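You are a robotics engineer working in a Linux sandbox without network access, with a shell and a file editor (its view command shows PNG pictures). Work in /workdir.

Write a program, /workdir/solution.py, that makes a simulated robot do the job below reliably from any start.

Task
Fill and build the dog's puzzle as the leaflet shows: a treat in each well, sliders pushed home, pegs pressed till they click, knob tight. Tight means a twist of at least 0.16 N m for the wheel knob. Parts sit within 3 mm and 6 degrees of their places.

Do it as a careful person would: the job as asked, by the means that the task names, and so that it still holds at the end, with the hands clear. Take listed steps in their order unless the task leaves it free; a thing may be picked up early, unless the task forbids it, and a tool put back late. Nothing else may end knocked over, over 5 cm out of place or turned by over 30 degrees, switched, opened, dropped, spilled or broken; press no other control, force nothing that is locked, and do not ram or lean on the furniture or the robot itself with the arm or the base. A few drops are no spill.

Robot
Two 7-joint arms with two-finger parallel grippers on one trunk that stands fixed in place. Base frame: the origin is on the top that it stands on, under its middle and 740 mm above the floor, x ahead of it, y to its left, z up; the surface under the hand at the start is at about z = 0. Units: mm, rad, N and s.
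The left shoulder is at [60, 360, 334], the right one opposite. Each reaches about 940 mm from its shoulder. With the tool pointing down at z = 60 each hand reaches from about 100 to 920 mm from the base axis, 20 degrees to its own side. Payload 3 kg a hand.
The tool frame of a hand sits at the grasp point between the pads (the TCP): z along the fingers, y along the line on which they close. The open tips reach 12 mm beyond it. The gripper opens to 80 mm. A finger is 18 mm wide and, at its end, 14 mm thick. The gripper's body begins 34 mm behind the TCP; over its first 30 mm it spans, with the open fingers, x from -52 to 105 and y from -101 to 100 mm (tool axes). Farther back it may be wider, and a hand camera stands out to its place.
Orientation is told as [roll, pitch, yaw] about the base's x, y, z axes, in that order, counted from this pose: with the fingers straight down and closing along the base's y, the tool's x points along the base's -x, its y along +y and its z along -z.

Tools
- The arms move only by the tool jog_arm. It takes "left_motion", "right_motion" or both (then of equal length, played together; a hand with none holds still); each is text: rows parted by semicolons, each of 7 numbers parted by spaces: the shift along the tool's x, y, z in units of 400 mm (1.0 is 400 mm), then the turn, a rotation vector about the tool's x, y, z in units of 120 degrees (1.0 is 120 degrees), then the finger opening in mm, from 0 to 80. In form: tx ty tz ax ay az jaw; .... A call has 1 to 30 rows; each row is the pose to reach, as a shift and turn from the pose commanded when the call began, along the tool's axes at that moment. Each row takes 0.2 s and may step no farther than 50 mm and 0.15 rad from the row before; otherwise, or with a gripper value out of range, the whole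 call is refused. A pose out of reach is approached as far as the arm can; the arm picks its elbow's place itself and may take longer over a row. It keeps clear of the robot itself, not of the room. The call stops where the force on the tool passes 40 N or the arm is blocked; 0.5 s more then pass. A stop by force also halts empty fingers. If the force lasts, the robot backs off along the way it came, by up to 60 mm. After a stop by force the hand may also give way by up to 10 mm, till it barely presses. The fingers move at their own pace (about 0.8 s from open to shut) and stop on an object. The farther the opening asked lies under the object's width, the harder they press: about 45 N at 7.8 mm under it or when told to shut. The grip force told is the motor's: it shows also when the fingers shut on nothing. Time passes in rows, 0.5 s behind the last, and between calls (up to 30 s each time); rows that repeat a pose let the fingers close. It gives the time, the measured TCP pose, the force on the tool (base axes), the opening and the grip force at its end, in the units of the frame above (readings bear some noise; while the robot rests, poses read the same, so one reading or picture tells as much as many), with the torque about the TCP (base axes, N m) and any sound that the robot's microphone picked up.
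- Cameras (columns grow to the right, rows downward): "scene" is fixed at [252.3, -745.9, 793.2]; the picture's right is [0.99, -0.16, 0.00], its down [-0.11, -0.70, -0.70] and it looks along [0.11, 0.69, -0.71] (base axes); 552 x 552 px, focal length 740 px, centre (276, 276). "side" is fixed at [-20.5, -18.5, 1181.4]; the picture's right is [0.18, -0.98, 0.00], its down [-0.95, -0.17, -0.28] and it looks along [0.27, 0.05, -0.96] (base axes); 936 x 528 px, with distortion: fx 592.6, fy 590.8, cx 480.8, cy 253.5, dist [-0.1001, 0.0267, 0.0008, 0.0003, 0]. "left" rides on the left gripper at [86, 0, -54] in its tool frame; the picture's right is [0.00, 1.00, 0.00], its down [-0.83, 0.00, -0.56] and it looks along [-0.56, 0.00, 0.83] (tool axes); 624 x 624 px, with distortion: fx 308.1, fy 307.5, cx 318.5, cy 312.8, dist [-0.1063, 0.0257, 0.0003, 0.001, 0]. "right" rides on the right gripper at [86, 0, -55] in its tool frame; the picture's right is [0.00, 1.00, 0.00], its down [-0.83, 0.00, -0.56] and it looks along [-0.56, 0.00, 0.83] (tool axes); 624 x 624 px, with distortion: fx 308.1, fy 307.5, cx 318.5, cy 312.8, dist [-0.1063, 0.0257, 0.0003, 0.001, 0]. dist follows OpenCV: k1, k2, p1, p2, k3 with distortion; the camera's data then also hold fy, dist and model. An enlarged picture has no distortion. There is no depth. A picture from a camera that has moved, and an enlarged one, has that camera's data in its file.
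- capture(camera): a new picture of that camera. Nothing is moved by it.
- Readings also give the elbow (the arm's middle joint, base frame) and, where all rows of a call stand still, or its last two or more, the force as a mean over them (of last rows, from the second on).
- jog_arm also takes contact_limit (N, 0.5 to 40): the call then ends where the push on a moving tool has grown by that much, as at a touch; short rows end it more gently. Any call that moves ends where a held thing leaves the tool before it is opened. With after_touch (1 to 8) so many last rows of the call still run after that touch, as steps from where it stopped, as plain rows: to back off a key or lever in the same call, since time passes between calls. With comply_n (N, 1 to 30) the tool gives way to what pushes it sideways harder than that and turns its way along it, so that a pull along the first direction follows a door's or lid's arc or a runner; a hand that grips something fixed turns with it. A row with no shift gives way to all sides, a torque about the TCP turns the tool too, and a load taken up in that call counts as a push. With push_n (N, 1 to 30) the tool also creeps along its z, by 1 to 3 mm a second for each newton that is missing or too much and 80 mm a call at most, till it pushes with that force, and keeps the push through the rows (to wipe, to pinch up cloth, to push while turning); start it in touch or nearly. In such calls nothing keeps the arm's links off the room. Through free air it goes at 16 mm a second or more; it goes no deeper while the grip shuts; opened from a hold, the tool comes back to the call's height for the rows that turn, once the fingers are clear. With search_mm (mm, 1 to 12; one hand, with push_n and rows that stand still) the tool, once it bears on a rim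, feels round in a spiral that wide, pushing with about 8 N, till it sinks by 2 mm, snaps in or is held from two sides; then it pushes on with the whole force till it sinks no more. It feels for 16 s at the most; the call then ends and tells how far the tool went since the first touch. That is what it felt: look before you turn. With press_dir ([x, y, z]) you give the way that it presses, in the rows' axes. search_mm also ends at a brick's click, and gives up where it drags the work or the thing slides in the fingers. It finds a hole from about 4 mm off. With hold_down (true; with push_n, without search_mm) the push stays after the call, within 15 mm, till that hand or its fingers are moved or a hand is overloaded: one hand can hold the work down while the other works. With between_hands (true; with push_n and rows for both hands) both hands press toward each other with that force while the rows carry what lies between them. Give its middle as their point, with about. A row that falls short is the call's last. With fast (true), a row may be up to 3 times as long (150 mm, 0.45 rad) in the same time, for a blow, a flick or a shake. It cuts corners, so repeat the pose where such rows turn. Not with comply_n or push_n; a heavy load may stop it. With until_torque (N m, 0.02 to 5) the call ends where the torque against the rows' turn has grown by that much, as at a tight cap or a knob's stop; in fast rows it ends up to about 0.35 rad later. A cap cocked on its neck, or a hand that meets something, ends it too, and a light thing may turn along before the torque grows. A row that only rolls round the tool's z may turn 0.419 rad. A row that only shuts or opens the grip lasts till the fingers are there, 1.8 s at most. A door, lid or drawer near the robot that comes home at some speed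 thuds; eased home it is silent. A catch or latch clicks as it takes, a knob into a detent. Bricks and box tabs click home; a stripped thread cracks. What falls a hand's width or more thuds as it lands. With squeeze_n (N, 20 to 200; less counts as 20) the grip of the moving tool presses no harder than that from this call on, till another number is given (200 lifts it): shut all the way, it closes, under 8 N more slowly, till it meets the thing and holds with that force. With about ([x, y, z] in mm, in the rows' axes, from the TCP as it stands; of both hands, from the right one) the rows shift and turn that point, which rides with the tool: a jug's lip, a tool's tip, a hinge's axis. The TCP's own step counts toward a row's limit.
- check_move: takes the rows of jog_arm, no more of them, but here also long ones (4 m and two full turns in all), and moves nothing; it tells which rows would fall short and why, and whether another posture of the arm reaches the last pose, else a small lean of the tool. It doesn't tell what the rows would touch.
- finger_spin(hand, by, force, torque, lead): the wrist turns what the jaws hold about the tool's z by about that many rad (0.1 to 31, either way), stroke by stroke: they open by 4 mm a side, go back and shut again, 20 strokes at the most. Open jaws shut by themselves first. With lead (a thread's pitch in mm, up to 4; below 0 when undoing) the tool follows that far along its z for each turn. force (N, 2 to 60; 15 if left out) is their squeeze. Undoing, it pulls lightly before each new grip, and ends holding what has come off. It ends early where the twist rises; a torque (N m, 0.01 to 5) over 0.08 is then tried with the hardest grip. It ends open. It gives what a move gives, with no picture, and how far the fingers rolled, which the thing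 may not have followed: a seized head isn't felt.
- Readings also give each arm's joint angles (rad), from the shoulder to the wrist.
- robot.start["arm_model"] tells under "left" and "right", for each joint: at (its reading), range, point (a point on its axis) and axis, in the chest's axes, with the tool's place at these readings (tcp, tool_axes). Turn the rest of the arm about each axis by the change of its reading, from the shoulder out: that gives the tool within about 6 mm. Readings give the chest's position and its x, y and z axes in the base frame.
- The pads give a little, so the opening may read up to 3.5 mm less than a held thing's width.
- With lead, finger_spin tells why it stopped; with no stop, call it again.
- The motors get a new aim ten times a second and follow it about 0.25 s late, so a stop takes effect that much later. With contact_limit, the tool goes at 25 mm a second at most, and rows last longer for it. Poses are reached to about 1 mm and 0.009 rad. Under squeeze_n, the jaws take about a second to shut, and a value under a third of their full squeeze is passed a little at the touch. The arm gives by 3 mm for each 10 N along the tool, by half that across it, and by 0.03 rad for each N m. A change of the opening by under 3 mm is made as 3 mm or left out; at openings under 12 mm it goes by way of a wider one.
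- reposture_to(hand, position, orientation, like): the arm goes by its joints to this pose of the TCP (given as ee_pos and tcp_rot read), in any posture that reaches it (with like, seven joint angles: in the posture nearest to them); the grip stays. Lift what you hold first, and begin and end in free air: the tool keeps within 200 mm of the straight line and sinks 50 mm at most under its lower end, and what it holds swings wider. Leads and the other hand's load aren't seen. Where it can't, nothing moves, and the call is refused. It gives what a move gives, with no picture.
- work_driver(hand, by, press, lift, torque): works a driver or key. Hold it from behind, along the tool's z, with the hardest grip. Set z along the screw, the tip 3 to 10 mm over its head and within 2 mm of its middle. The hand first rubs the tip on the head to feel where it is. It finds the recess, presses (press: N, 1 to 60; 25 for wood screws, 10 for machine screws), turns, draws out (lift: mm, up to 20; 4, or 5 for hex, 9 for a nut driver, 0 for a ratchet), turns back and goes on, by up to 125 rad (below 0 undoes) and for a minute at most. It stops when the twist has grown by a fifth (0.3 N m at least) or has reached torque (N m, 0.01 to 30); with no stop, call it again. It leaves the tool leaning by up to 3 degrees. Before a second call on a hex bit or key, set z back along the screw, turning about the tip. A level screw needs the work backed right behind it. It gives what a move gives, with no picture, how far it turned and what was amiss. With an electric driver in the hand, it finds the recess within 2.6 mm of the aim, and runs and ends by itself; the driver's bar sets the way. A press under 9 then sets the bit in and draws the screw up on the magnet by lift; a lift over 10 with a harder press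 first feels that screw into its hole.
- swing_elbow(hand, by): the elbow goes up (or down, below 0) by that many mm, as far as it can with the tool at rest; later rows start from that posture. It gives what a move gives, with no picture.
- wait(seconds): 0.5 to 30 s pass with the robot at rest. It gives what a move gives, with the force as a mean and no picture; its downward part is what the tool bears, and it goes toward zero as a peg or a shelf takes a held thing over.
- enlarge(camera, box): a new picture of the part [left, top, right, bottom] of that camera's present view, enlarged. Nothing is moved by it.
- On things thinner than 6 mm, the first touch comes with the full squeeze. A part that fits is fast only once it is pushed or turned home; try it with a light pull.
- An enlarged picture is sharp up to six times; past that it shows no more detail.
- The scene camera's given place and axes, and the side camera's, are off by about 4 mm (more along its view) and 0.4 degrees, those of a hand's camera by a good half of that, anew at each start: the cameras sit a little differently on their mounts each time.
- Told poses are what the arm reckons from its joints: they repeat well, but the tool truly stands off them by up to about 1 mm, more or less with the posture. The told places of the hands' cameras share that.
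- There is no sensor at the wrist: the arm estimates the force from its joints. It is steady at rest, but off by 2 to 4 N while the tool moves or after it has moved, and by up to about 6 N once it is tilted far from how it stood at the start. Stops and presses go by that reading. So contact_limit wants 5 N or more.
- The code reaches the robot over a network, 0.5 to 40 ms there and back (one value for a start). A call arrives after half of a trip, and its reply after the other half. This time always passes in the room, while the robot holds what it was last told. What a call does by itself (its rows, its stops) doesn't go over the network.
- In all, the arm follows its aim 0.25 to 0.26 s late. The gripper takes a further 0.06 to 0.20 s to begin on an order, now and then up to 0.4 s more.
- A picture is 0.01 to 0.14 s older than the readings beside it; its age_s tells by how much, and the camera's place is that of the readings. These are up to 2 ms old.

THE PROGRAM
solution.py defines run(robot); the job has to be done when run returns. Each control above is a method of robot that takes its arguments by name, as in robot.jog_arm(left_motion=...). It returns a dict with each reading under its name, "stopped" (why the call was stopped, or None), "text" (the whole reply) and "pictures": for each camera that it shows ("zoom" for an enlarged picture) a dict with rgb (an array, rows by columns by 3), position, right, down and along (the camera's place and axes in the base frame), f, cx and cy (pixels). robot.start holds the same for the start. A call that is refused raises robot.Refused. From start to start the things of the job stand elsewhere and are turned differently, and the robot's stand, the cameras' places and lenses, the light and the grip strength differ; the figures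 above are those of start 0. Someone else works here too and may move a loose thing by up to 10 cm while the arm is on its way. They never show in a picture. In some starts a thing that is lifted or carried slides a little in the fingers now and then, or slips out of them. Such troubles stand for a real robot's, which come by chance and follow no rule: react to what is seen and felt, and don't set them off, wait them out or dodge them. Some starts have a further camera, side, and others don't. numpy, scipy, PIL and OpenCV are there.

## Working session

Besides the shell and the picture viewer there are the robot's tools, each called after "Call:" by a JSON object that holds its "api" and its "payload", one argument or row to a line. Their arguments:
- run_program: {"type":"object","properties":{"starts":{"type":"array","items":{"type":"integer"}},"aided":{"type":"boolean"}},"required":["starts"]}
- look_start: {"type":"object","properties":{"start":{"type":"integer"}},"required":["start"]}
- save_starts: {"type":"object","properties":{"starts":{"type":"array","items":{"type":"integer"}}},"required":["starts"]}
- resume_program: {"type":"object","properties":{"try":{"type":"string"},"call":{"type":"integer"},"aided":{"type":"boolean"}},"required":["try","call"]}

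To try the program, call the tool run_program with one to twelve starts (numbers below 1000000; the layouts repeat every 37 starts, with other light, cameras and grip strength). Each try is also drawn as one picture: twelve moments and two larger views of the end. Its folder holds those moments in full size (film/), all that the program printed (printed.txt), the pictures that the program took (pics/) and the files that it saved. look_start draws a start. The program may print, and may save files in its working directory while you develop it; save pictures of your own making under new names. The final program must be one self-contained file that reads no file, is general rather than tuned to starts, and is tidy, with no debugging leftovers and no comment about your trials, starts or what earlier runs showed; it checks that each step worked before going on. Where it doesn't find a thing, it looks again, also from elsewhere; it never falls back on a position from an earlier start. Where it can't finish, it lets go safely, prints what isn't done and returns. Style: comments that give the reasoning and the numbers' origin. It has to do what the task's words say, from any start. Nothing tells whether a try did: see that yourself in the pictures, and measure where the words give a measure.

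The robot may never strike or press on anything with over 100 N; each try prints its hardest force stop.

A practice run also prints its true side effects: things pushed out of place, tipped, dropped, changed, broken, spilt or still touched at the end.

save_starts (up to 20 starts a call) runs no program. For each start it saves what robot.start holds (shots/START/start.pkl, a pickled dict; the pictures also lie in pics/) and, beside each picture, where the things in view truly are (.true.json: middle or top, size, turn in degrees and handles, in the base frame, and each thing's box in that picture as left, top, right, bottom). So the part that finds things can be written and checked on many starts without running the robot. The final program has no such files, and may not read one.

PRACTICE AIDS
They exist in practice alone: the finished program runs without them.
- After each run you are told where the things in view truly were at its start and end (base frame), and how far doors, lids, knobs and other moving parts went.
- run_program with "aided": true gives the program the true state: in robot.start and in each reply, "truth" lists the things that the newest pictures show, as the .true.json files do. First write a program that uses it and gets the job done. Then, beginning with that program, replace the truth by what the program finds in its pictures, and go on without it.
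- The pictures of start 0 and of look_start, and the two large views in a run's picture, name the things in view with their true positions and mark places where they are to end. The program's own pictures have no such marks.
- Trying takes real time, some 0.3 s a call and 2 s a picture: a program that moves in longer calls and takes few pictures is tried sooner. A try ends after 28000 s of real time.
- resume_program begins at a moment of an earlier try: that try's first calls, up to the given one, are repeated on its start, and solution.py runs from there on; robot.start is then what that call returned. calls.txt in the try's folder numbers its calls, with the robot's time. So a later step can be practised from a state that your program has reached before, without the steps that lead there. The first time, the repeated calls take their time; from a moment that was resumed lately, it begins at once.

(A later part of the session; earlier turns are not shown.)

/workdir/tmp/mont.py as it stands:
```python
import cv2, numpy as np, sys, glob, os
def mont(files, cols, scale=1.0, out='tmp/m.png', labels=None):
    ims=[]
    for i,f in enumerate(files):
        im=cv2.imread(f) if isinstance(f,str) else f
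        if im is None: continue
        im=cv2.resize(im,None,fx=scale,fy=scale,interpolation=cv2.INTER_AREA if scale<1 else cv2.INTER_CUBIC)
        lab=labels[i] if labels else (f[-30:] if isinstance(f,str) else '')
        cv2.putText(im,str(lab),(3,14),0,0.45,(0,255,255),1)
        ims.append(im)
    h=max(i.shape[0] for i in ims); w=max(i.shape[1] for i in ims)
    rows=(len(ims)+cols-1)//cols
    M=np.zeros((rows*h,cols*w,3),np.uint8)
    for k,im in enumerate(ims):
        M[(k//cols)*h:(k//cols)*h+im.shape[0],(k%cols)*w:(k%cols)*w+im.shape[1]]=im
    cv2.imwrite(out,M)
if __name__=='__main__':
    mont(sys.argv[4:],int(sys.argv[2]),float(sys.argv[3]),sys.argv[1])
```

View /workdir/tmp/m1.png

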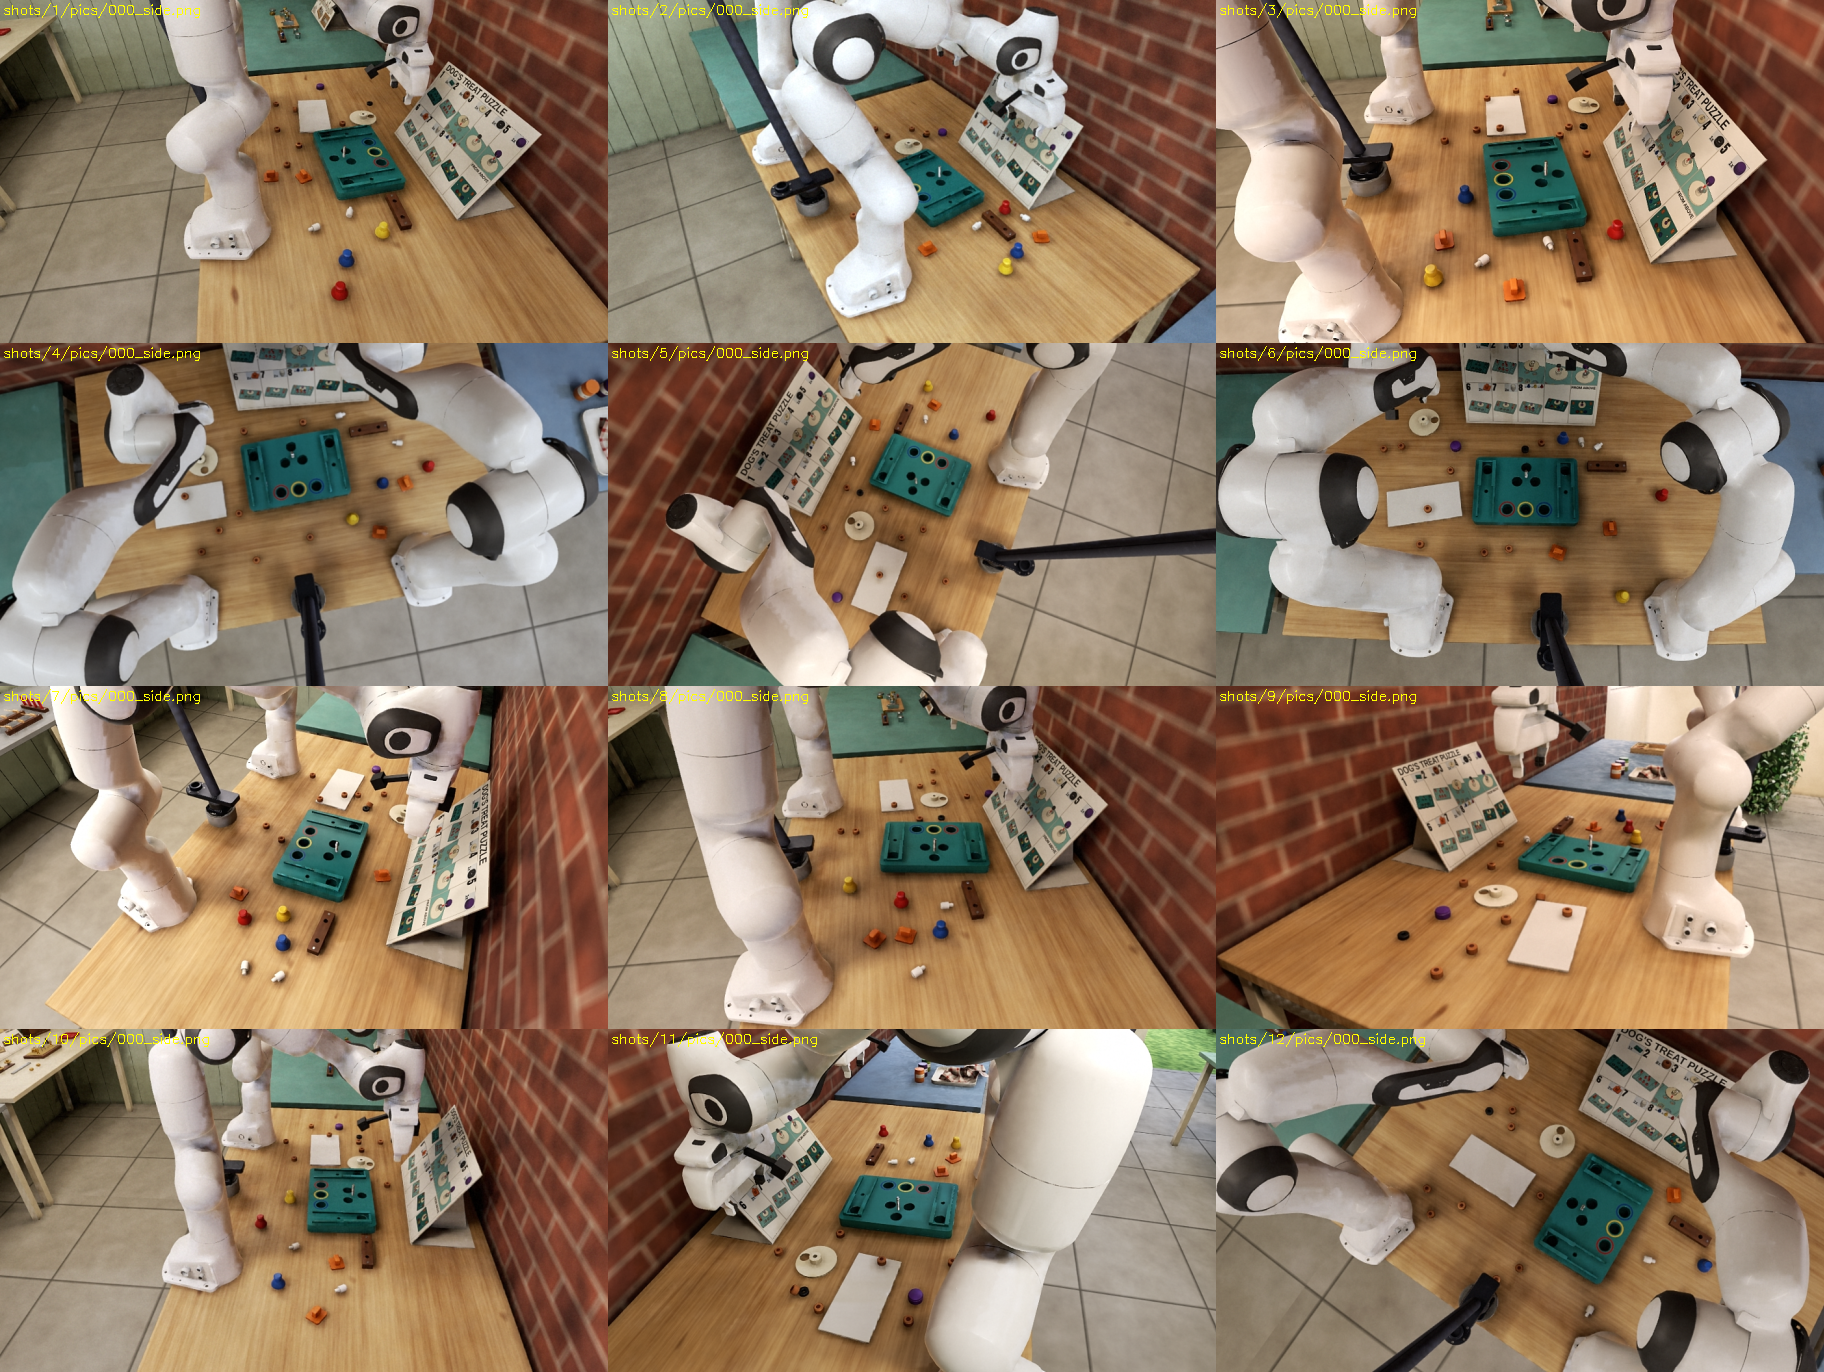

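View /workdir/tmp/m2.png

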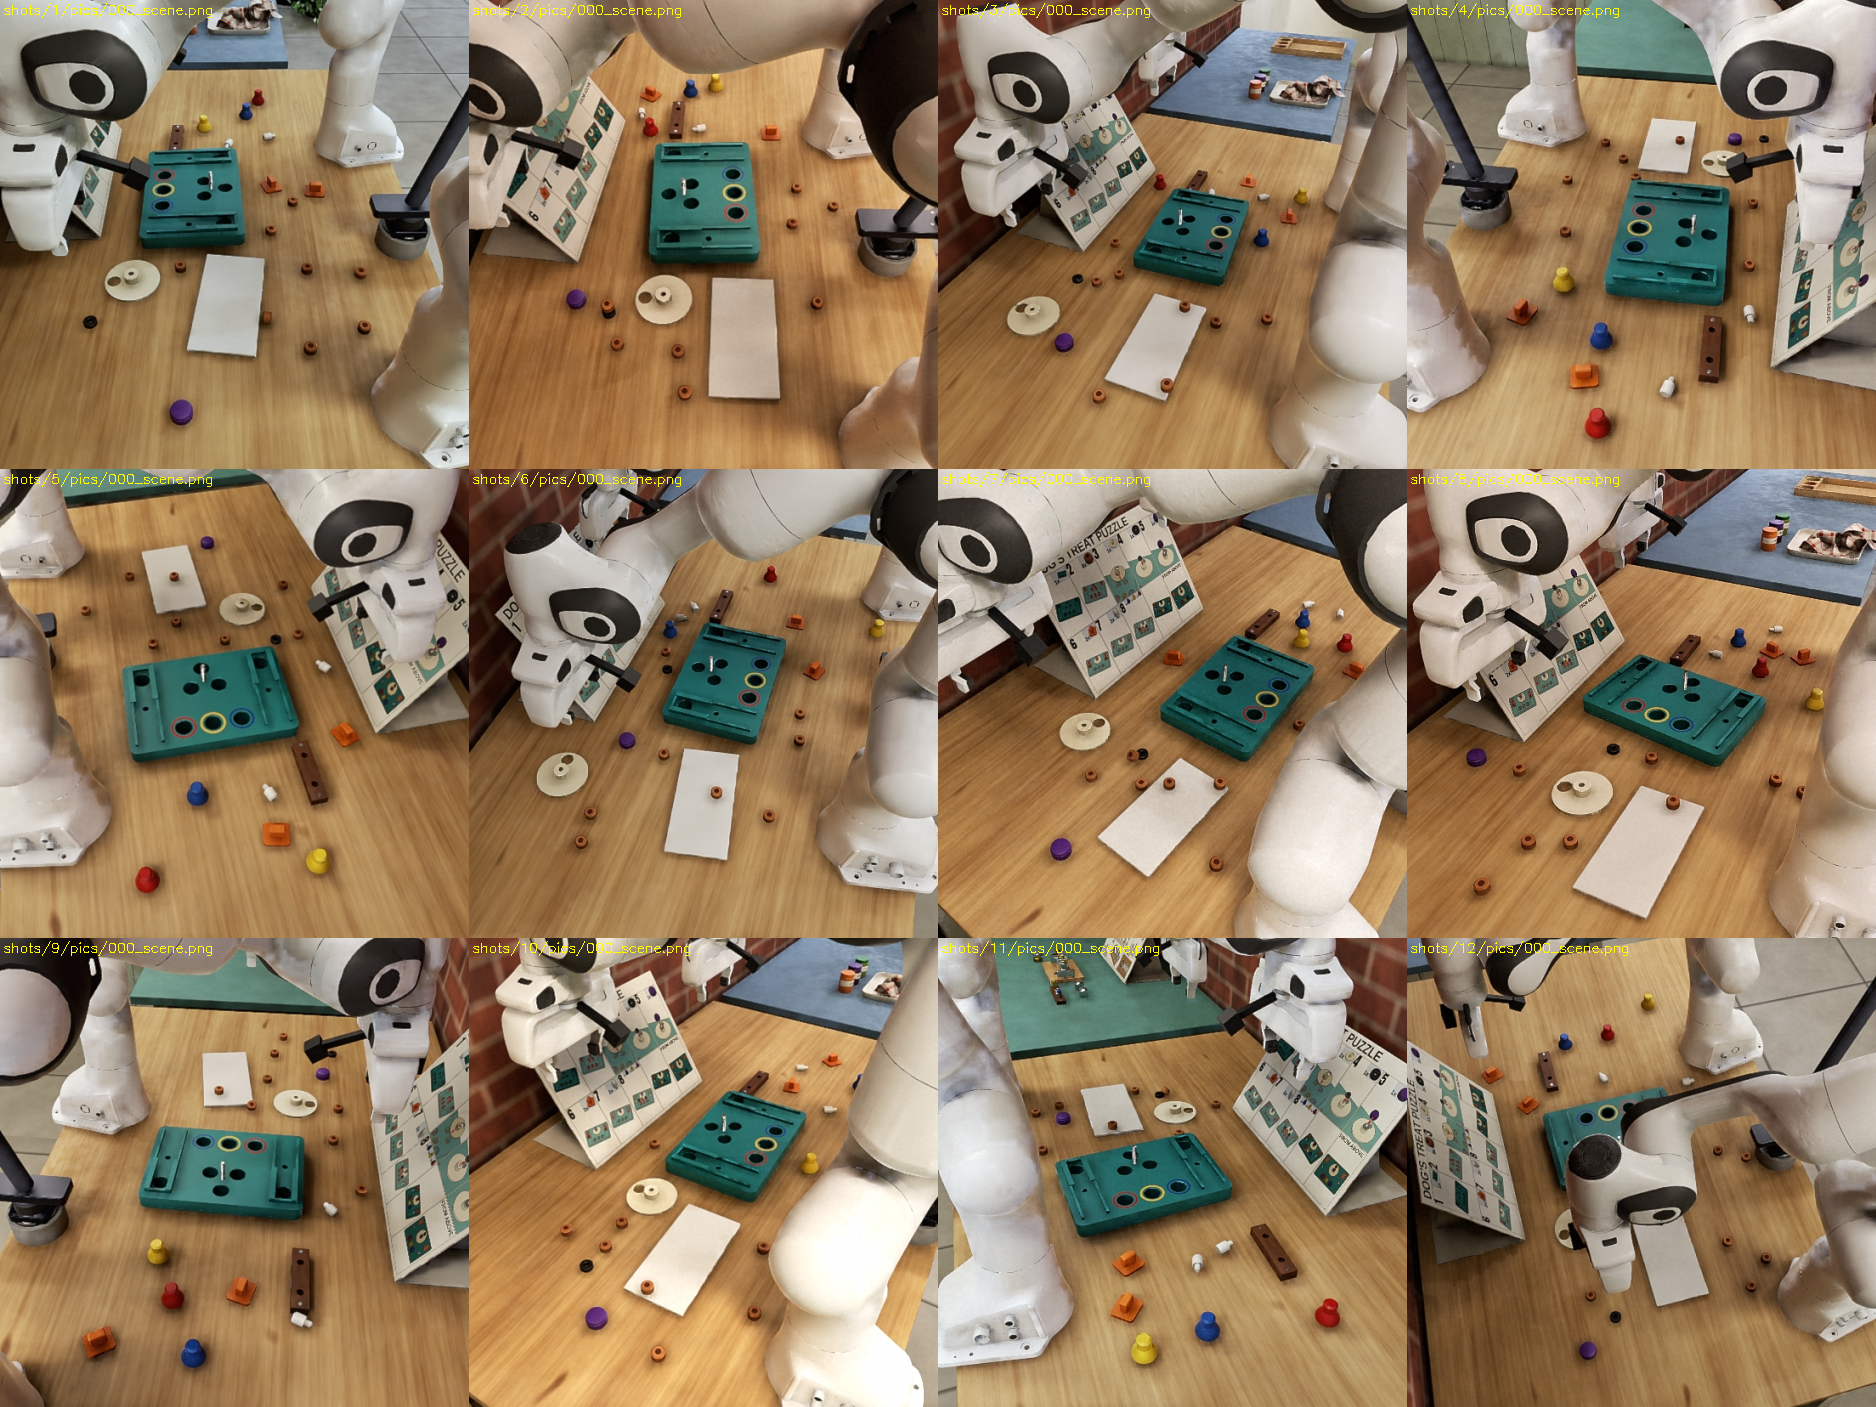

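```bash
cd /workdir; cat > tmp/truth.py <<'E'
import json,glob,pickle
def truth(s):
    out=[]
    for f in glob.glob(f'shots/{s}/pics/*.true.json'):
        for t in json.load(open(f))['things']:
            if not any(o['name']==t['name'] and o['centre']==t['centre'] for o in out): out.append(t)
    return sorted(out,key=lambda t:t['name'])
if __name__=='__main__':
    import collections
    names=collections.Counter()
    for s in range(37):
        T=truth(s)
        st=pickle.load(open(f'shots/{s}/start.pkl','rb'))
        b=[t for t in T if t['name']=='puzzle board'][0]
        for t in T: names[(t['name'],tuple(t['size']))]+=1
        odd=[(t['name'][-6:],t['centre'],t['tilt']) for t in T if (t['tilt']>2 or t['foot_top_z'][0]>1)]
        print(s,b['centre'][:2],b['yaw'],len(T),st['left_ee_pos'],st['right_ee_pos'],odd)
    for k,v in names.items(): print(k,v)
E
python3 tmp/truth.py
```

```text
0 [388.0, 20.0] -90.0 16 [515.4, 386.5, 272.7] [588.3, -30.7, 269.1] [(' treat', [369.0, 200.0, 11.0], 90)]
1 [424.0, -146.0] 93.0 16 [542.9, 264.8, 299.7] [528.4, -165.9, 258.0] [(' treat', [280.0, 195.0, 11.0], 90)]
2 [355.0, -122.0] -87.0 16 [595.5, 135.9, 308.3] [468.1, -380.1, 349.4] [(' treat', [513.0, 141.0, 17.0], 0)]
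3 [401.0, -50.0] -87.0 16 [564.6, 309.3, 285.9] [552.2, -217.3, 308.5] [(' treat', [339.0, 193.0, 16.0], 0), (' treat', [305.0, 374.0, 16.0], 0)]
4 [388.0, -30.0] -90.0 16 [482.2, 236.4, 278.7] [578.2, -258.0, 279.6] [(' treat', [369.0, 319.0, 16.0], 0)]
5 [334.0, -189.0] -2.0 16 [638.3, 220.0, 279.7] [566.4, -319.7, 278.6] [(' treat', [330.0, 188.0, 16.0], 0)]
6 [388.0, 70.0] -90.0 16 [548.3, 388.3, 256.6] [681.4, -36.9, 275.6] [(' treat', [326.0, 361.0, 16.0], 0)]
7 [384.0, -25.0] -88.0 16 [503.7, 438.1, 345.0] [621.8, -116.7, 317.1] [(' treat', [353.0, 259.0, 16.0], 0), (' treat', [452.0, 247.0, 11.0], 38), (' treat', [281.0, 203.0, 16.0], 0)]
8 [415.0, 41.0] 171.0 16 [526.1, 402.9, 272.4] [556.5, -60.8, 272.4] [(' treat', [312.0, 290.0, 16.0], 0)]
9 [326.0, 163.0] 179.0 16 [351.6, 471.1, 335.6] [558.0, 42.5, 310.2] [(' treat', [281.0, 431.0, 16.0], 0), (' treat', [362.0, 387.0, 11.0], 30)]
10 [398.0, -44.0] -88.0 16 [541.9, 261.2, 326.5] [537.4, -166.5, 294.4] [(' treat', [347.0, 382.0, 16.0], 0)]
11 [315.0, -123.0] 3.0 16 [518.6, 211.2, 280.3] [493.4, -309.9, 341.9] [(' treat', [476.0, 221.0, 12.0], 45), (' treat', [307.0, 96.0, 16.0], 0)]
12 [362.0, -133.0] 1.0 16 [471.4, 262.3, 304.8] [612.4, -254.7, 313.4] []
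13 [417.0, -146.0] -86.0 16 [580.0, 347.4, 268.0] [535.8, -181.4, 334.3] [(' treat', [142.0, -53.0, 11.0], 34), (' treat', [296.0, 265.0, 16.0], 0)]
14 [365.0, -245.0] -91.0 16 [641.5, 126.3, 258.2] [501.9, -370.6, 312.3] [(' treat', [190.0, 94.0, 16.0], 0), (' treat', [277.0, 79.0, 16.0], 0)]
15 [381.0, -137.0] -89.0 16 [559.8, 342.5, 344.3] [590.6, -109.1, 334.0] [(' treat', [375.0, 136.0, 16.0], 0)]
16 [317.0, -154.0] -3.0 16 [669.0, 164.3, 350.1] [533.2, -305.5, 297.7] [(' treat', [388.0, 52.0, 11.0], 35)]
17 [274.0, -168.0] -176.0 16 [564.6, 256.4, 340.6] [694.4, -359.6, 241.4] [(' treat', [179.0, 300.0, 16.0], 0), (' treat', [395.0, 163.0, 11.0], 38), (' treat', [220.0, 94.0, 11.0], 90)]
18 [393.0, -33.0] -92.0 16 [516.1, 274.2, 294.5] [554.3, -79.4, 291.6] [(' treat', [372.0, 367.0, 16.0], 0)]
19 [381.0, 264.0] -86.0 16 [352.0, 539.7, 287.5] [553.5, 85.5, 316.8] []
20 [315.0, -210.0] -85.0 16 [605.1, 171.6, 308.1] [510.3, -373.6, 273.2] [(' treat', [287.0, 51.0, 16.0], 0), (' treat', [272.0, 252.0, 11.0], 32), (' treat', [344.0, 49.0, 11.0], 90)]
21 [400.0, 171.0] -89.0 16 [416.5, 530.0, 345.8] [555.2, 70.2, 332.9] [(' treat', [397.0, 531.0, 16.0], 0), (' treat', [348.0, 449.0, 16.0], 0)]
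22 [340.0, 124.0] -2.0 16 [423.1, 451.9, 357.6] [535.1, 94.3, 269.8] [(' treat', [352.0, 360.0, 16.0], 0), (' treat', [317.0, 426.0, 16.0], 0)]
23 [338.0, -80.0] -90.0 16 [535.8, 200.3, 346.6] [491.0, -269.8, 273.6] [(' treat', [241.0, 314.0, 16.0], 0), (' treat', [327.0, 273.0, 16.0], 0)]
24 [248.0, -25.0] -3.0 16 [536.6, 252.6, 315.6] [629.3, -217.8, 248.7] [(' treat', [367.0, 385.0, 11.0], 36), (' treat', [236.0, 282.0, 16.0], 0), (' treat', [310.0, 439.0, 11.0], 29)]
25 [241.0, -53.0] 0.0 16 [423.7, 294.9, 342.7] [553.6, -206.4, 332.3] [(' treat', [405.0, 346.0, 11.0], 32), (' treat', [338.0, 269.0, 16.0], 0)]
26 [409.0, -25.0] -90.0 16 [604.7, 351.3, 355.1] [670.6, -154.6, 290.6] [(' treat', [355.0, 261.0, 16.0], 0), (' treat', [293.0, 252.0, 16.0], 0)]
27 [376.0, 66.0] -89.0 16 [429.0, 516.3, 339.9] [588.7, 68.2, 320.4] [(' treat', [279.0, 402.0, 16.0], 0)]
28 [400.0, -139.0] -90.0 16 [660.3, 213.1, 264.3] [539.1, -250.6, 255.3] [(' treat', [295.0, 134.0, 16.0], 0), (' treat', [275.0, 67.0, 11.0], 90)]
29 [403.0, -75.0] -84.0 16 [627.9, 260.8, 309.4] [635.8, -290.7, 333.5] [(' treat', [252.0, 374.0, 11.0], 29), (' treat', [261.0, 169.0, 16.0], 0), (' treat', [289.0, 239.0, 16.0], 0)]
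30 [320.0, -175.0] -164.0 16 [593.6, 315.6, 311.0] [564.2, -241.2, 250.5] [(' treat', [392.0, 215.0, 10.0], 22)]
31 [388.0, -30.0] -90.0 16 [495.8, 314.1, 354.8] [535.2, -172.3, 340.6] [(' treat', [308.0, 362.0, 16.0], 0)]
32 [246.0, -2.0] -6.0 16 [470.0, 260.9, 310.6] [545.7, -118.9, 304.6] [(' treat', [302.0, 220.0, 16.0], 0)]
33 [378.0, 31.0] 84.0 16 [425.1, 520.1, 342.6] [558.3, 45.8, 333.9] [(' treat', [267.0, 305.0, 16.0], 0)]
34 [388.0, 170.0] -90.0 16 [411.1, 456.1, 259.0] [571.5, 40.2, 251.3] [(' treat', [335.0, 565.0, 16.0], 0), (' treat', [360.0, 442.0, 16.0], 0)]
35 [370.0, 167.0] -85.0 16 [330.5, 460.0, 352.9] [547.6, 102.6, 249.3] [(' treat', [479.0, 574.0, 11.0], 90)]
36 [422.0, -51.0] -74.0 16 [520.8, 267.5, 354.0] [581.5, -147.3, 260.4] [(' treat', [245.0, 311.0, 11.0], 90), (' treat', [363.0, 408.0, 16.0], 0)]
('blue cone', (38.0, 38.0, 41.0)) 36
('puzzle board', (310.0, 210.0, 74.0)) 37
('puzzle slider', (40.0, 44.0, 27.0)) 74
('red cone', (38.0, 38.0, 41.0)) 37
('round dog treat', (22.0, 22.0, 15.0)) 296
('wheel collar', (24.0, 23.0, 9.0)) 37
('window wheel', (101.0, 101.0, 22.0)) 37
('yellow cone', (38.0, 38.0, 41.0)) 37
('wheel knob', (34.0, 33.0, 19.0)) 1
```

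```bash
cd /workdir; mkdir -p dev; cat > dev/xlib.py <<'E'
import numpy as np, cv2, math, pickle
from scipy.spatial.transform import Rotation as Rot
R0=np.diag([-1.,1.,-1.])
def rpy2R(r): return Rot.from_euler('xyz',r).as_matrix()@R0
def R2rpy(R): return Rot.from_matrix(R@R0.T).as_euler('xyz')
def down(yaw,pitch=0.,roll=0.):
    return rpy2R([roll,pitch,yaw])
class Arm:
    def __init__(s,bot,name):
        s.b=bot; s.n=name; s.jaw=s.b.last[name+'_finger_gap']; s.sync()
    def meas(s):
        r=s.b.last
        return np.array(r[s.n+'_ee_pos'],float),rpy2R(r[s.n+'_tcp_rot'])
    def sync(s): s.p,s.R=s.meas()
    def rows(s,poses):
        out=[]
        for p,R,j in poses:
            t=s.R.T@(p-s.p)/400
            a=Rot.from_matrix(s.R.T@R).as_rotvec()/math.radians(120)
            out.append(' '.join('%.6f'%v for v in (*t,*a))+' %.2f'%j)
        return '; '.join(out)
    def play(s,poses,**kw):
        r=s.b.call('jog_arm',**{s.n+'_motion':s.rows(poses)},**kw)
        s.p,s.R,s.jaw=poses[-1]
        if r['stopped'] or any(k in kw for k in('push_n','comply_n')): s.sync()
        return r
    def go(s,p=None,R=None,jaw=None,step=45,astep=0.14,hold=0,**kw):
        p=s.p.copy() if p is None else np.array(p,float); R=s.R if R is None else R; jaw=s.jaw if jaw is None else jaw
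        rv=Rot.from_matrix(R@s.R.T).as_rotvec()
        n=max(1,int(math.ceil(max(np.linalg.norm(p-s.p)/step,np.linalg.norm(rv)/astep))))
        poses=[(s.p+(p-s.p)*k/n,Rot.from_rotvec(rv*k/n).as_matrix()@s.R,jaw) for k in range(1,n+1)]
        poses+= [poses[-1]]*hold
        for i in range(0,len(poses),30):
            r=s.play(poses[i:i+30],**kw)
            if r['stopped']: break
        return r
    def show(s,tag=''):
        r=s.b.last;n=s.n
        p,R=s.meas()
        print(tag,n,'t',r['clock'],'pos',r[n+'_ee_pos'],'err',np.round(p-s.p,1),'rot',r[n+'_tcp_rot'],'F',r[n+'_contact_force'],'T',r[n+'_ft_torque'],'gap',r[n+'_finger_gap'],r[n+'_finger_force'],'stop',r['stopped'])
class Bot:
    def __init__(s,robot):
        s.r=robot; s.last=dict(robot.start); s.L=Arm(s,'left'); s.R=Arm(s,'right'); s.k=0
    def call(s,name,**kw):
        r=getattr(s.r,name)(**kw)
        s.last.update({k:v for k,v in r.items()})
        return r
    def pic(s,cam): return s.call('capture',camera=cam)['pictures'][cam]
    def zoom(s,cam,box): return s.call('enlarge',camera=cam,box=[int(v) for v in box])['pictures']['zoom']
def proj(c,P):
    d=np.atleast_2d(P)-c['position']
    z=d@c['along']; x=d@c['right']/z; y=d@c['down']/z
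    if 'dist' in c:
        k1,k2,p1,p2,k3=c['dist']; r2=x*x+y*y; g=1+k1*r2+k2*r2*r2+k3*r2**3
        x,y=x*g+2*p1*x*y+p2*(r2+2*x*x), y*g+p1*(r2+2*y*y)+2*p2*x*y
    return np.stack([c['cx']+c['f']*x,c['cy']+c.get('fy',c['f'])*y],-1)
def save(name,p):
    pickle.dump(p,open(name+'.pkl','wb'))
E
cat > dev/x1.py <<'E'
def run(robot):
    b=Bot(robot); A=b.R
    print(robot.start.keys())
    r=A.go([520,60,330]); A.show(); print(r['text']); print(r.keys(), r['pictures'].keys())
    r=A.go([540,60,330],down(0,-0.35)); A.show()
    p=b.pic('right')
    for x in (100,250,400):
        for y in (100,250):
            z=b.zoom('right',[x,y,x+160,y+160])
    print({k:v for k,v in z.items() if k!='rgb'},z['rgb'].shape)
E
cat dev/xlib.py dev/x1.py > solution.py
```

```text
(no output)
```

Call:
{"api": "run_program", "payload": {
  "starts": [0],
  "aided": true
}}

```text
start 0: the program ran to its end; ended at 3 s after 9 calls; force stops 0; side effects: none; picture: runs/003_start0/film.png
truly, at the start (base frame, mm): puzzle board middle [388.0, 20.0, 37.0], turned -90.0 degrees; round dog treat middle [565.0, 263.0, 8.0], turned 44.0 degrees; round dog treat middle [369.0, 200.0, 11.0], turned -3.0 degrees; round dog treat middle [570.0, 72.0, 8.0], turned 163.0 degrees; round dog treat middle [138.0, 262.0, 8.0], turned -97.0 degrees; round dog treat middle [184.0, 343.0, 8.0], turned -36.0 degrees; round dog treat middle [479.0, 378.0, 8.0], turned -174.0 degrees; round dog treat middle [214.0, 102.0, 8.0], turned 12.0 degrees; round dog treat middle [234.0, 54.0, 8.0], turned 79.0 degrees; window wheel middle [479.0, 261.0, 11.0], turned -86.0 degrees; wheel collar middle [575.0, 531.0, 5.0], turned -65.0 degrees; puzzle slider middle [537.0, -69.0, 14.0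], turned -169.0 degrees; puzzle slider middle [378.0, -194.0, 14.0], turned 78.0 degrees; red cone middle [555.0, -332.0, 21.0], turned 95.0 degrees; yellow cone middle [538.0, -207.0, 21.0], turned 9.0 degrees; blue cone middle [296.0, -319.0, 21.0], turned 71.0 degrees
truly, at the end (base frame, mm): puzzle board middle [388.0, 20.0, 37.0], turned -90.0 degrees; round dog treat middle [565.0, 263.0, 8.0], turned 44.0 degrees; round dog treat middle [369.0, 200.0, 11.0], turned -3.0 degrees; round dog treat middle [570.0, 72.0, 8.0], turned 163.0 degrees; round dog treat middle [138.0, 262.0, 8.0], turned -97.0 degrees; round dog treat middle [184.0, 343.0, 8.0], turned -36.0 degrees; round dog treat middle [479.0, 378.0, 8.0], turned -174.0 degrees; round dog treat middle [214.0, 102.0, 8.0], turned 12.0 degrees; round dog treat middle [234.0, 54.0, 8.0], turned 79.0 degrees; window wheel middle [479.0, 261.0, 11.0], turned -86.0 degrees; wheel collar middle [575.0, 531.0, 5.0], turned -65.0 degrees; puzzle slider middle [537.0, -69.0, 14.0], turned -169.0 degrees; puzzle slider middle [378.0, -194.0, 14.0], turned 78.0 degrees; red cone middle [555.0, -332.0, 21.0], turned 95.0 degrees; yellow cone middle [538.0, -207.0, 21.0], turned 9.0 degrees; blue cone middle [296.0, -319.0, 21.0], turned 71.0 degrees
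dict_keys(['stopped', 'text', 'clock', 'left_ee_pos', 'left_tcp_rot', 'left_contact_force', 'left_ft_torque', 'left_finger_gap', 'left_finger_force', 'left_joint angles', 'left_elbow', 'right_ee_pos', 'right_tcp_rot', 'right_contact_force', 'right_ft_torque', 'right_finger_gap', 'right_finger_force', 'right_joint angles', 'right_elbow', 'chest position', 'chest axes', 'truth', 'pictures', 'arm_model'])
 right t 1.2 pos [519.4, 59.8, 329.9] err [-0.6 -0.2 -0.1] rot [-0.002, -0.003, 0.0] F [-0.8, -0.1, 1.2] T [0.03, -0.08, -0.13] gap 80.0 0.0 stop None
clock: 1.2
left_ee_pos: [515.4, 386.5, 272.7]
left_tcp_rot: [0.0, 0.0, 0.0]
left_contact_force: [-0.1, 0.0, 0.0]
left_ft_torque: [-0.02, 0.0, 0.01]
left_finger_gap: 80.0
left_finger_force: 0.1
left_joint angles: [-0.075, -0.197, 0.017, 2.456, 0.003, 0.881, -0.061]
left_elbow: [79.1, 360.0, 659.8]
right_ee_pos: [519.4, 59.8, 329.9]
right_tcp_rot: [-0.002, -0.003, 0.0]
right_contact_force: [-0.8, -0.1, 1.2]
right_ft_torque: [0.03, -0.08, -0.13]
right_finger_gap: 80.0
right_finger_force: 0.0
right_joint angles: [0.611, 0.227, 0.143, 1.78, -0.038, 1.136, 0.766]
right_elbow: [177.1, -263.9, 624.0]
right joints allow a turn about the tool's z of: [1.222, -4.538]
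chest position: [-0.1, -0.0, 333.8]
chest axes: [[1.0, 0.0, 0.0], [0.0, 1.0, 0.0], [0.0, 0.0, 1.0]]
dict_keys(['stopped', 'text', 'clock', 'left_ee_pos', 'left_tcp_rot', 'left_contact_force', 'left_ft_torque', 'left_finger_gap', 'left_finger_force', 'left_joint angles', 'left_elbow', 'right_ee_pos', 'right_tcp_rot', 'right_contact_force', 'right_ft_torque', 'right_finger_gap', 'right_finger_force', 'right_joint angles', 'right_elbow', "right joints allow a turn about the tool's z of", 'chest position', 'chest axes', 'truth', 'pictures']) dict_keys([])
 right t 2.4 pos [539.9, 59.7, 329.7] err [-0.1 -0.3 -0.3] rot [-0.002, -0.351, -0.002] F [0.4, -0.6, -0.3] T [-0.01, -0.15, -0.05] gap 80.0 0.0 stop None
{'position': array([442.3,  60.4, 351.7]), 'right': array([ 9.0e-04,  1.0e+00, -1.2e-03]), 'down': array([5.846e-01, 4.000e-04, 8.114e-01]), 'along': array([ 0.8114, -0.0015, -0.5846]), 'f': 1087.6, 'cx': -289.9, 'cy': 246.4, 'age_s': 0.106} (624, 624, 3)
```

```bash
cd /workdir; ls -R runs/003_start0; cat runs/003_start0/calls.txt | cut -c1-200; python3 tmp/mont.py tmp/m1.png 3 1 runs/003_start0/pics/00[3-9]*.png
```

```text
runs/003_start0:
calls.txt
film
film.png
pics
printed.txt
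solution.py

runs/003_start0/film:
00_0s.png
01_0s.png
02_0s.png
03_0s.png
04_0s.png
05_0s.png
06_3s.png
07_3s.png
08_3s.png
09_3s.png
10_3s.png
11_3s.png

runs/003_start0/pics:
000_left.json
000_left.png
000_right.json
000_right.png
000_scene.json
000_scene.png
000_side.json
000_side.png
003_right.json
003_right.png
004_zoom.json
004_zoom.png
005_zoom.json
005_zoom.png
006_zoom.json
006_zoom.png
007_zoom.json
007_zoom.png
008_zoom.json
008_zoom.png
009_zoom.json
009_zoom.png
1 1.2 s jog_arm
2 2.4 s jog_arm
3 2.4 s capture
4 2.5 s enlarge
5 2.5 s enlarge
6 2.6 s enlarge
7 2.6 s enlarge
8 2.7 s enlarge
9 2.8 s enlarge
```

View /workdir/tmp/m1.png

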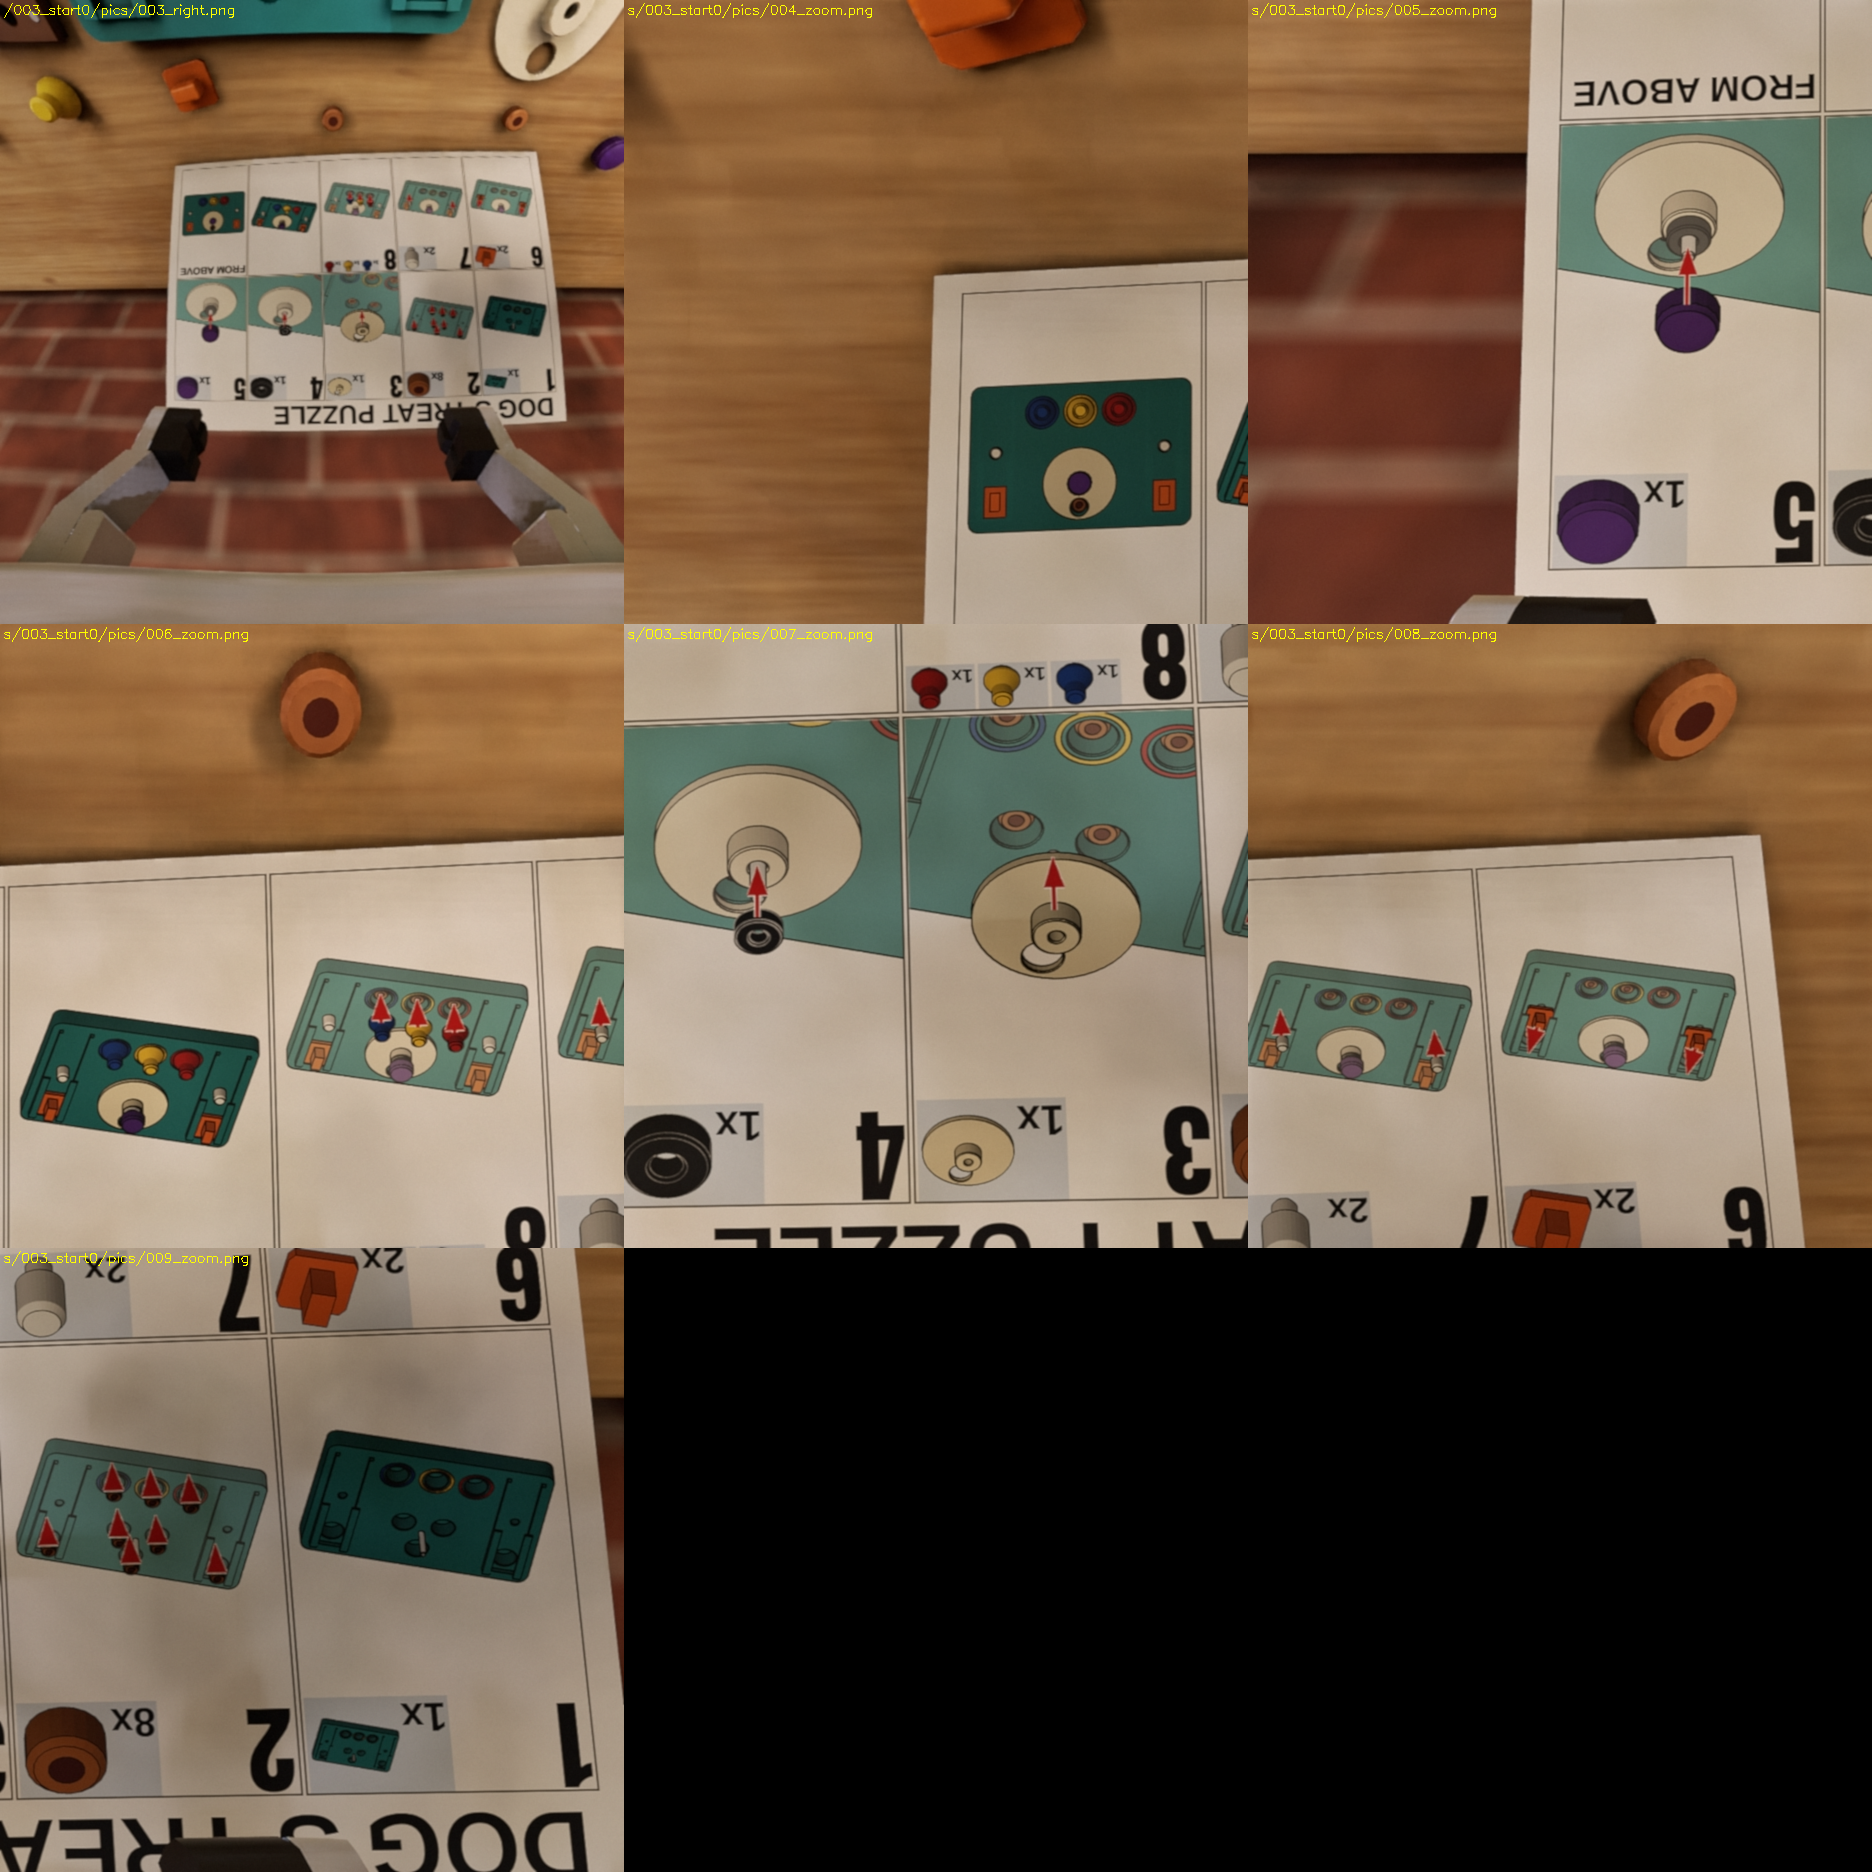

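```bash
cd /workdir; cat >> dev/xlib.py <<'E'
CAM=np.array([86.,0,-54.5])
def look(A,target,dist,yaw=0.,pitch=0.,**kw):
    R=down(yaw,pitch)
    al=R@np.array([-0.562,0,0.827])
    p=np.array(target,float)-al*dist-R@CAM
    r=A.go(p,R,hold=1,**kw); A.show('look')
def zoomat(b,cam,P,half,pic=None):
    pic=pic or b.pic(cam)
    u,v=proj(pic,np.array(P,float))[0]
    return b.zoom(cam,[u-half,v-half,u+half,v+half])
E
cat > dev/x1.py <<'E'
def run(robot):
    b=Bot(robot); A=b.R
    A.go([540,0,330],down(0,-0.35)); p=b.pic('right')
    zoomat(b,'right',[668,-55,62],55,p)
    look(A,[388,20,30],260,0,0.597); p=b.pic('right')
    for x,y in((440,-100),(340,-100),(425,20),(325,20),(440,140),(340,140)):
        zoomat(b,'right',[x,y,30],75,p)
    look(A,[420,20,40],220,0,0); p=b.pic('right')
    for x,y in((440,-100),(340,-100),(425,20),(325,20)):
        zoomat(b,'right',[x,y,40],75,p)
    look(A,[420,-100,40],220,0,-0.3); p=b.pic('right')
    zoomat(b,'right',[420,-100,40],55,p)
    zoomat(b,'right',[425,20,50],55,p)
    look(A,[400,-230,10],250,0,0.597); p=b.pic('right')
    zoomat(b,'right',[378,-194,10],55,p)
    zoomat(b,'right',[460,-250,10],90,p)
    zoomat(b,'right',[350,-265,10],55,p)
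    look(A,[400,-230,10],220,0,-0.2); p=b.pic('right')
    zoomat(b,'right',[378,-194,10],55,p)
    zoomat(b,'right',[460,-250,10],90,p)
    zoomat(b,'right',[350,-265,10],55,p)
    zoomat(b,'right',[538,-207,20],55,p)
    A=b.L
    look(A,[500,380,10],250,0,0.597); p=b.pic('left')
    for P in ([479,261,10],[575,531,5],[585,400,10],[369,200,11]):
        zoomat(b,'left',P,70 if P[1]==261 else 52,p)
    look(A,[520,400,10],220,0,-0.2); p=b.pic('left')
    for P in ([479,261,10],[575,531,5],[585,400,10],[479,378,11]):
        zoomat(b,'left',P,80 if P[1]==261 else 52,p)
E
cat dev/xlib.py dev/x1.py > solution.py
```

```text
(no output)
```

Call:
{"api": "run_program", "payload": {
  "starts": [0]
}}

```text
start 0: the program ran to its end; ended at 18 s after 44 calls; force stops 0; side effects: none; picture: runs/004_start0/film.png
truly, at the start (base frame, mm): puzzle board middle [388.0, 20.0, 37.0], turned -90.0 degrees; round dog treat middle [565.0, 263.0, 8.0], turned 44.0 degrees; round dog treat middle [369.0, 200.0, 11.0], turned -3.0 degrees; round dog treat middle [570.0, 72.0, 8.0], turned 163.0 degrees; round dog treat middle [138.0, 262.0, 8.0], turned -97.0 degrees; round dog treat middle [184.0, 343.0, 8.0], turned -36.0 degrees; round dog treat middle [479.0, 378.0, 8.0], turned -174.0 degrees; round dog treat middle [214.0, 102.0, 8.0], turned 12.0 degrees; round dog treat middle [234.0, 54.0, 8.0], turned 79.0 degrees; window wheel middle [479.0, 261.0, 11.0], turned -86.0 degrees; wheel collar middle [575.0, 531.0, 5.0], turned -65.0 degrees; puzzle slider middle [537.0, -69.0, 14.0], turned -169.0 degrees; puzzle slider middle [378.0, -194.0, 14.0], turned 78.0 degrees; red cone middle [555.0, -332.0, 21.0], turned 95.0 degrees; yellow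 cone middle [538.0, -207.0, 21.0], turned 9.0 degrees; blue cone middle [296.0, -319.0, 21.0], turned 71.0 degrees
truly, at the end (base frame, mm): puzzle board middle [388.0, 20.0, 37.0], turned -90.0 degrees; round dog treat middle [565.0, 263.0, 8.0], turned 44.0 degrees; round dog treat middle [369.0, 200.0, 11.0], turned -3.0 degrees; round dog treat middle [570.0, 72.0, 8.0], turned 163.0 degrees; round dog treat middle [138.0, 262.0, 8.0], turned -97.0 degrees; round dog treat middle [184.0, 343.0, 8.0], turned -36.0 degrees; round dog treat middle [479.0, 378.0, 8.0], turned -174.0 degrees; round dog treat middle [214.0, 102.0, 8.0], turned 12.0 degrees; round dog treat middle [234.0, 54.0, 8.0], turned 79.0 degrees; window wheel middle [479.0, 261.0, 11.0], turned -86.0 degrees; wheel collar middle [575.0, 531.0, 5.0], turned -65.0 degrees; puzzle slider middle [537.0, -69.0, 14.0], turned -169.0 degrees; puzzle slider middle [378.0, -194.0, 14.0], turned 78.0 degrees; red cone middle [555.0, -332.0, 21.0], turned 95.0 degrees; yellow cone middle [538.0, -207.0, 21.0], turned 9.0 degrees; blue cone middle [296.0, -319.0, 21.0], turned 71.0 degrees
look right t 3.5 pos [428.1, 20.1, 197.2] err [-0.4  0.1  0.6] rot [0.0, 0.597, 0.002] F [-0.5, -2.1, 0.0] T [0.24, -0.09, -0.11] gap 80.0 0.0 stop None
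look right t 5.6 pos [381.8, 20.1, 168.0] err [-0.6  0.1  0.6] rot [-0.002, -0.003, 0.0] F [-1.9, 0.3, 0.1] T [-0.01, -0.41, 0.03] gap 80.0 0.1 stop None
look right t 7.4 pos [345.7, -101.0, 150.7] err [-0.7 -1.   0.1] rot [0.002, -0.3, -0.002] F [-0.7, -0.7, 0.0] T [-0.18, -0.32, -0.11] gap 80.0 0.2 stop None
look right t 9.7 pos [440.3, -230.4, 166.7] err [-0.2 -0.4  0.1] rot [-0.002, 0.6, 0.0] F [0.7, -0.4, -0.5] T [0.03, 0.12, 0.06] gap 80.0 0.1 stop None
look right t 13.0 pos [337.1, -229.7, 128.1] err [-0.7  0.3  0.7] rot [0.002, -0.201, -0.002] F [-1.8, 0.2, 0.3] T [-0.17, -0.34, -0.06] gap 80.0 0.1 stop None
look left t 15.1 pos [540.0, 379.9, 166.1] err [-0.5 -0.1 -0.5] rot [0.004, 0.596, 0.002] F [-1.7, -1.2, 1.3] T [0.2, -0.23, -0.09] gap 80.0 0.0 stop None
look left t 17.3 pos [457.7, 399.8, 127.3] err [-0.1 -0.2 -0.1] rot [0.002, -0.201, 0.0] F [-1.6, 0.2, 0.6] T [-0.15, -0.17, 0.16] gap 80.0 0.0 stop None
```

```bash
cd /workdir; ls runs/004_start0/pics/*.png | grep -v 000_ > tmp/l.txt; wc -l tmp/l.txt; python3 tmp/mont.py tmp/m1.png 3 1 $(sed -n '2,10p' tmp/l.txt); python3 tmp/mont.py tmp/m2.png 3 1 $(sed -n '11,16p' tmp/l.txt);  python3 tmp/mont.py tmp/m3.png 3 0.8 $(sed -n '18,26p' tmp/l.txt); python3 tmp/mont.py tmp/m4.png 5 0.6 $(sed -n '27,36p' tmp/l.txt)
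```

```text
36 tmp/l.txt
```

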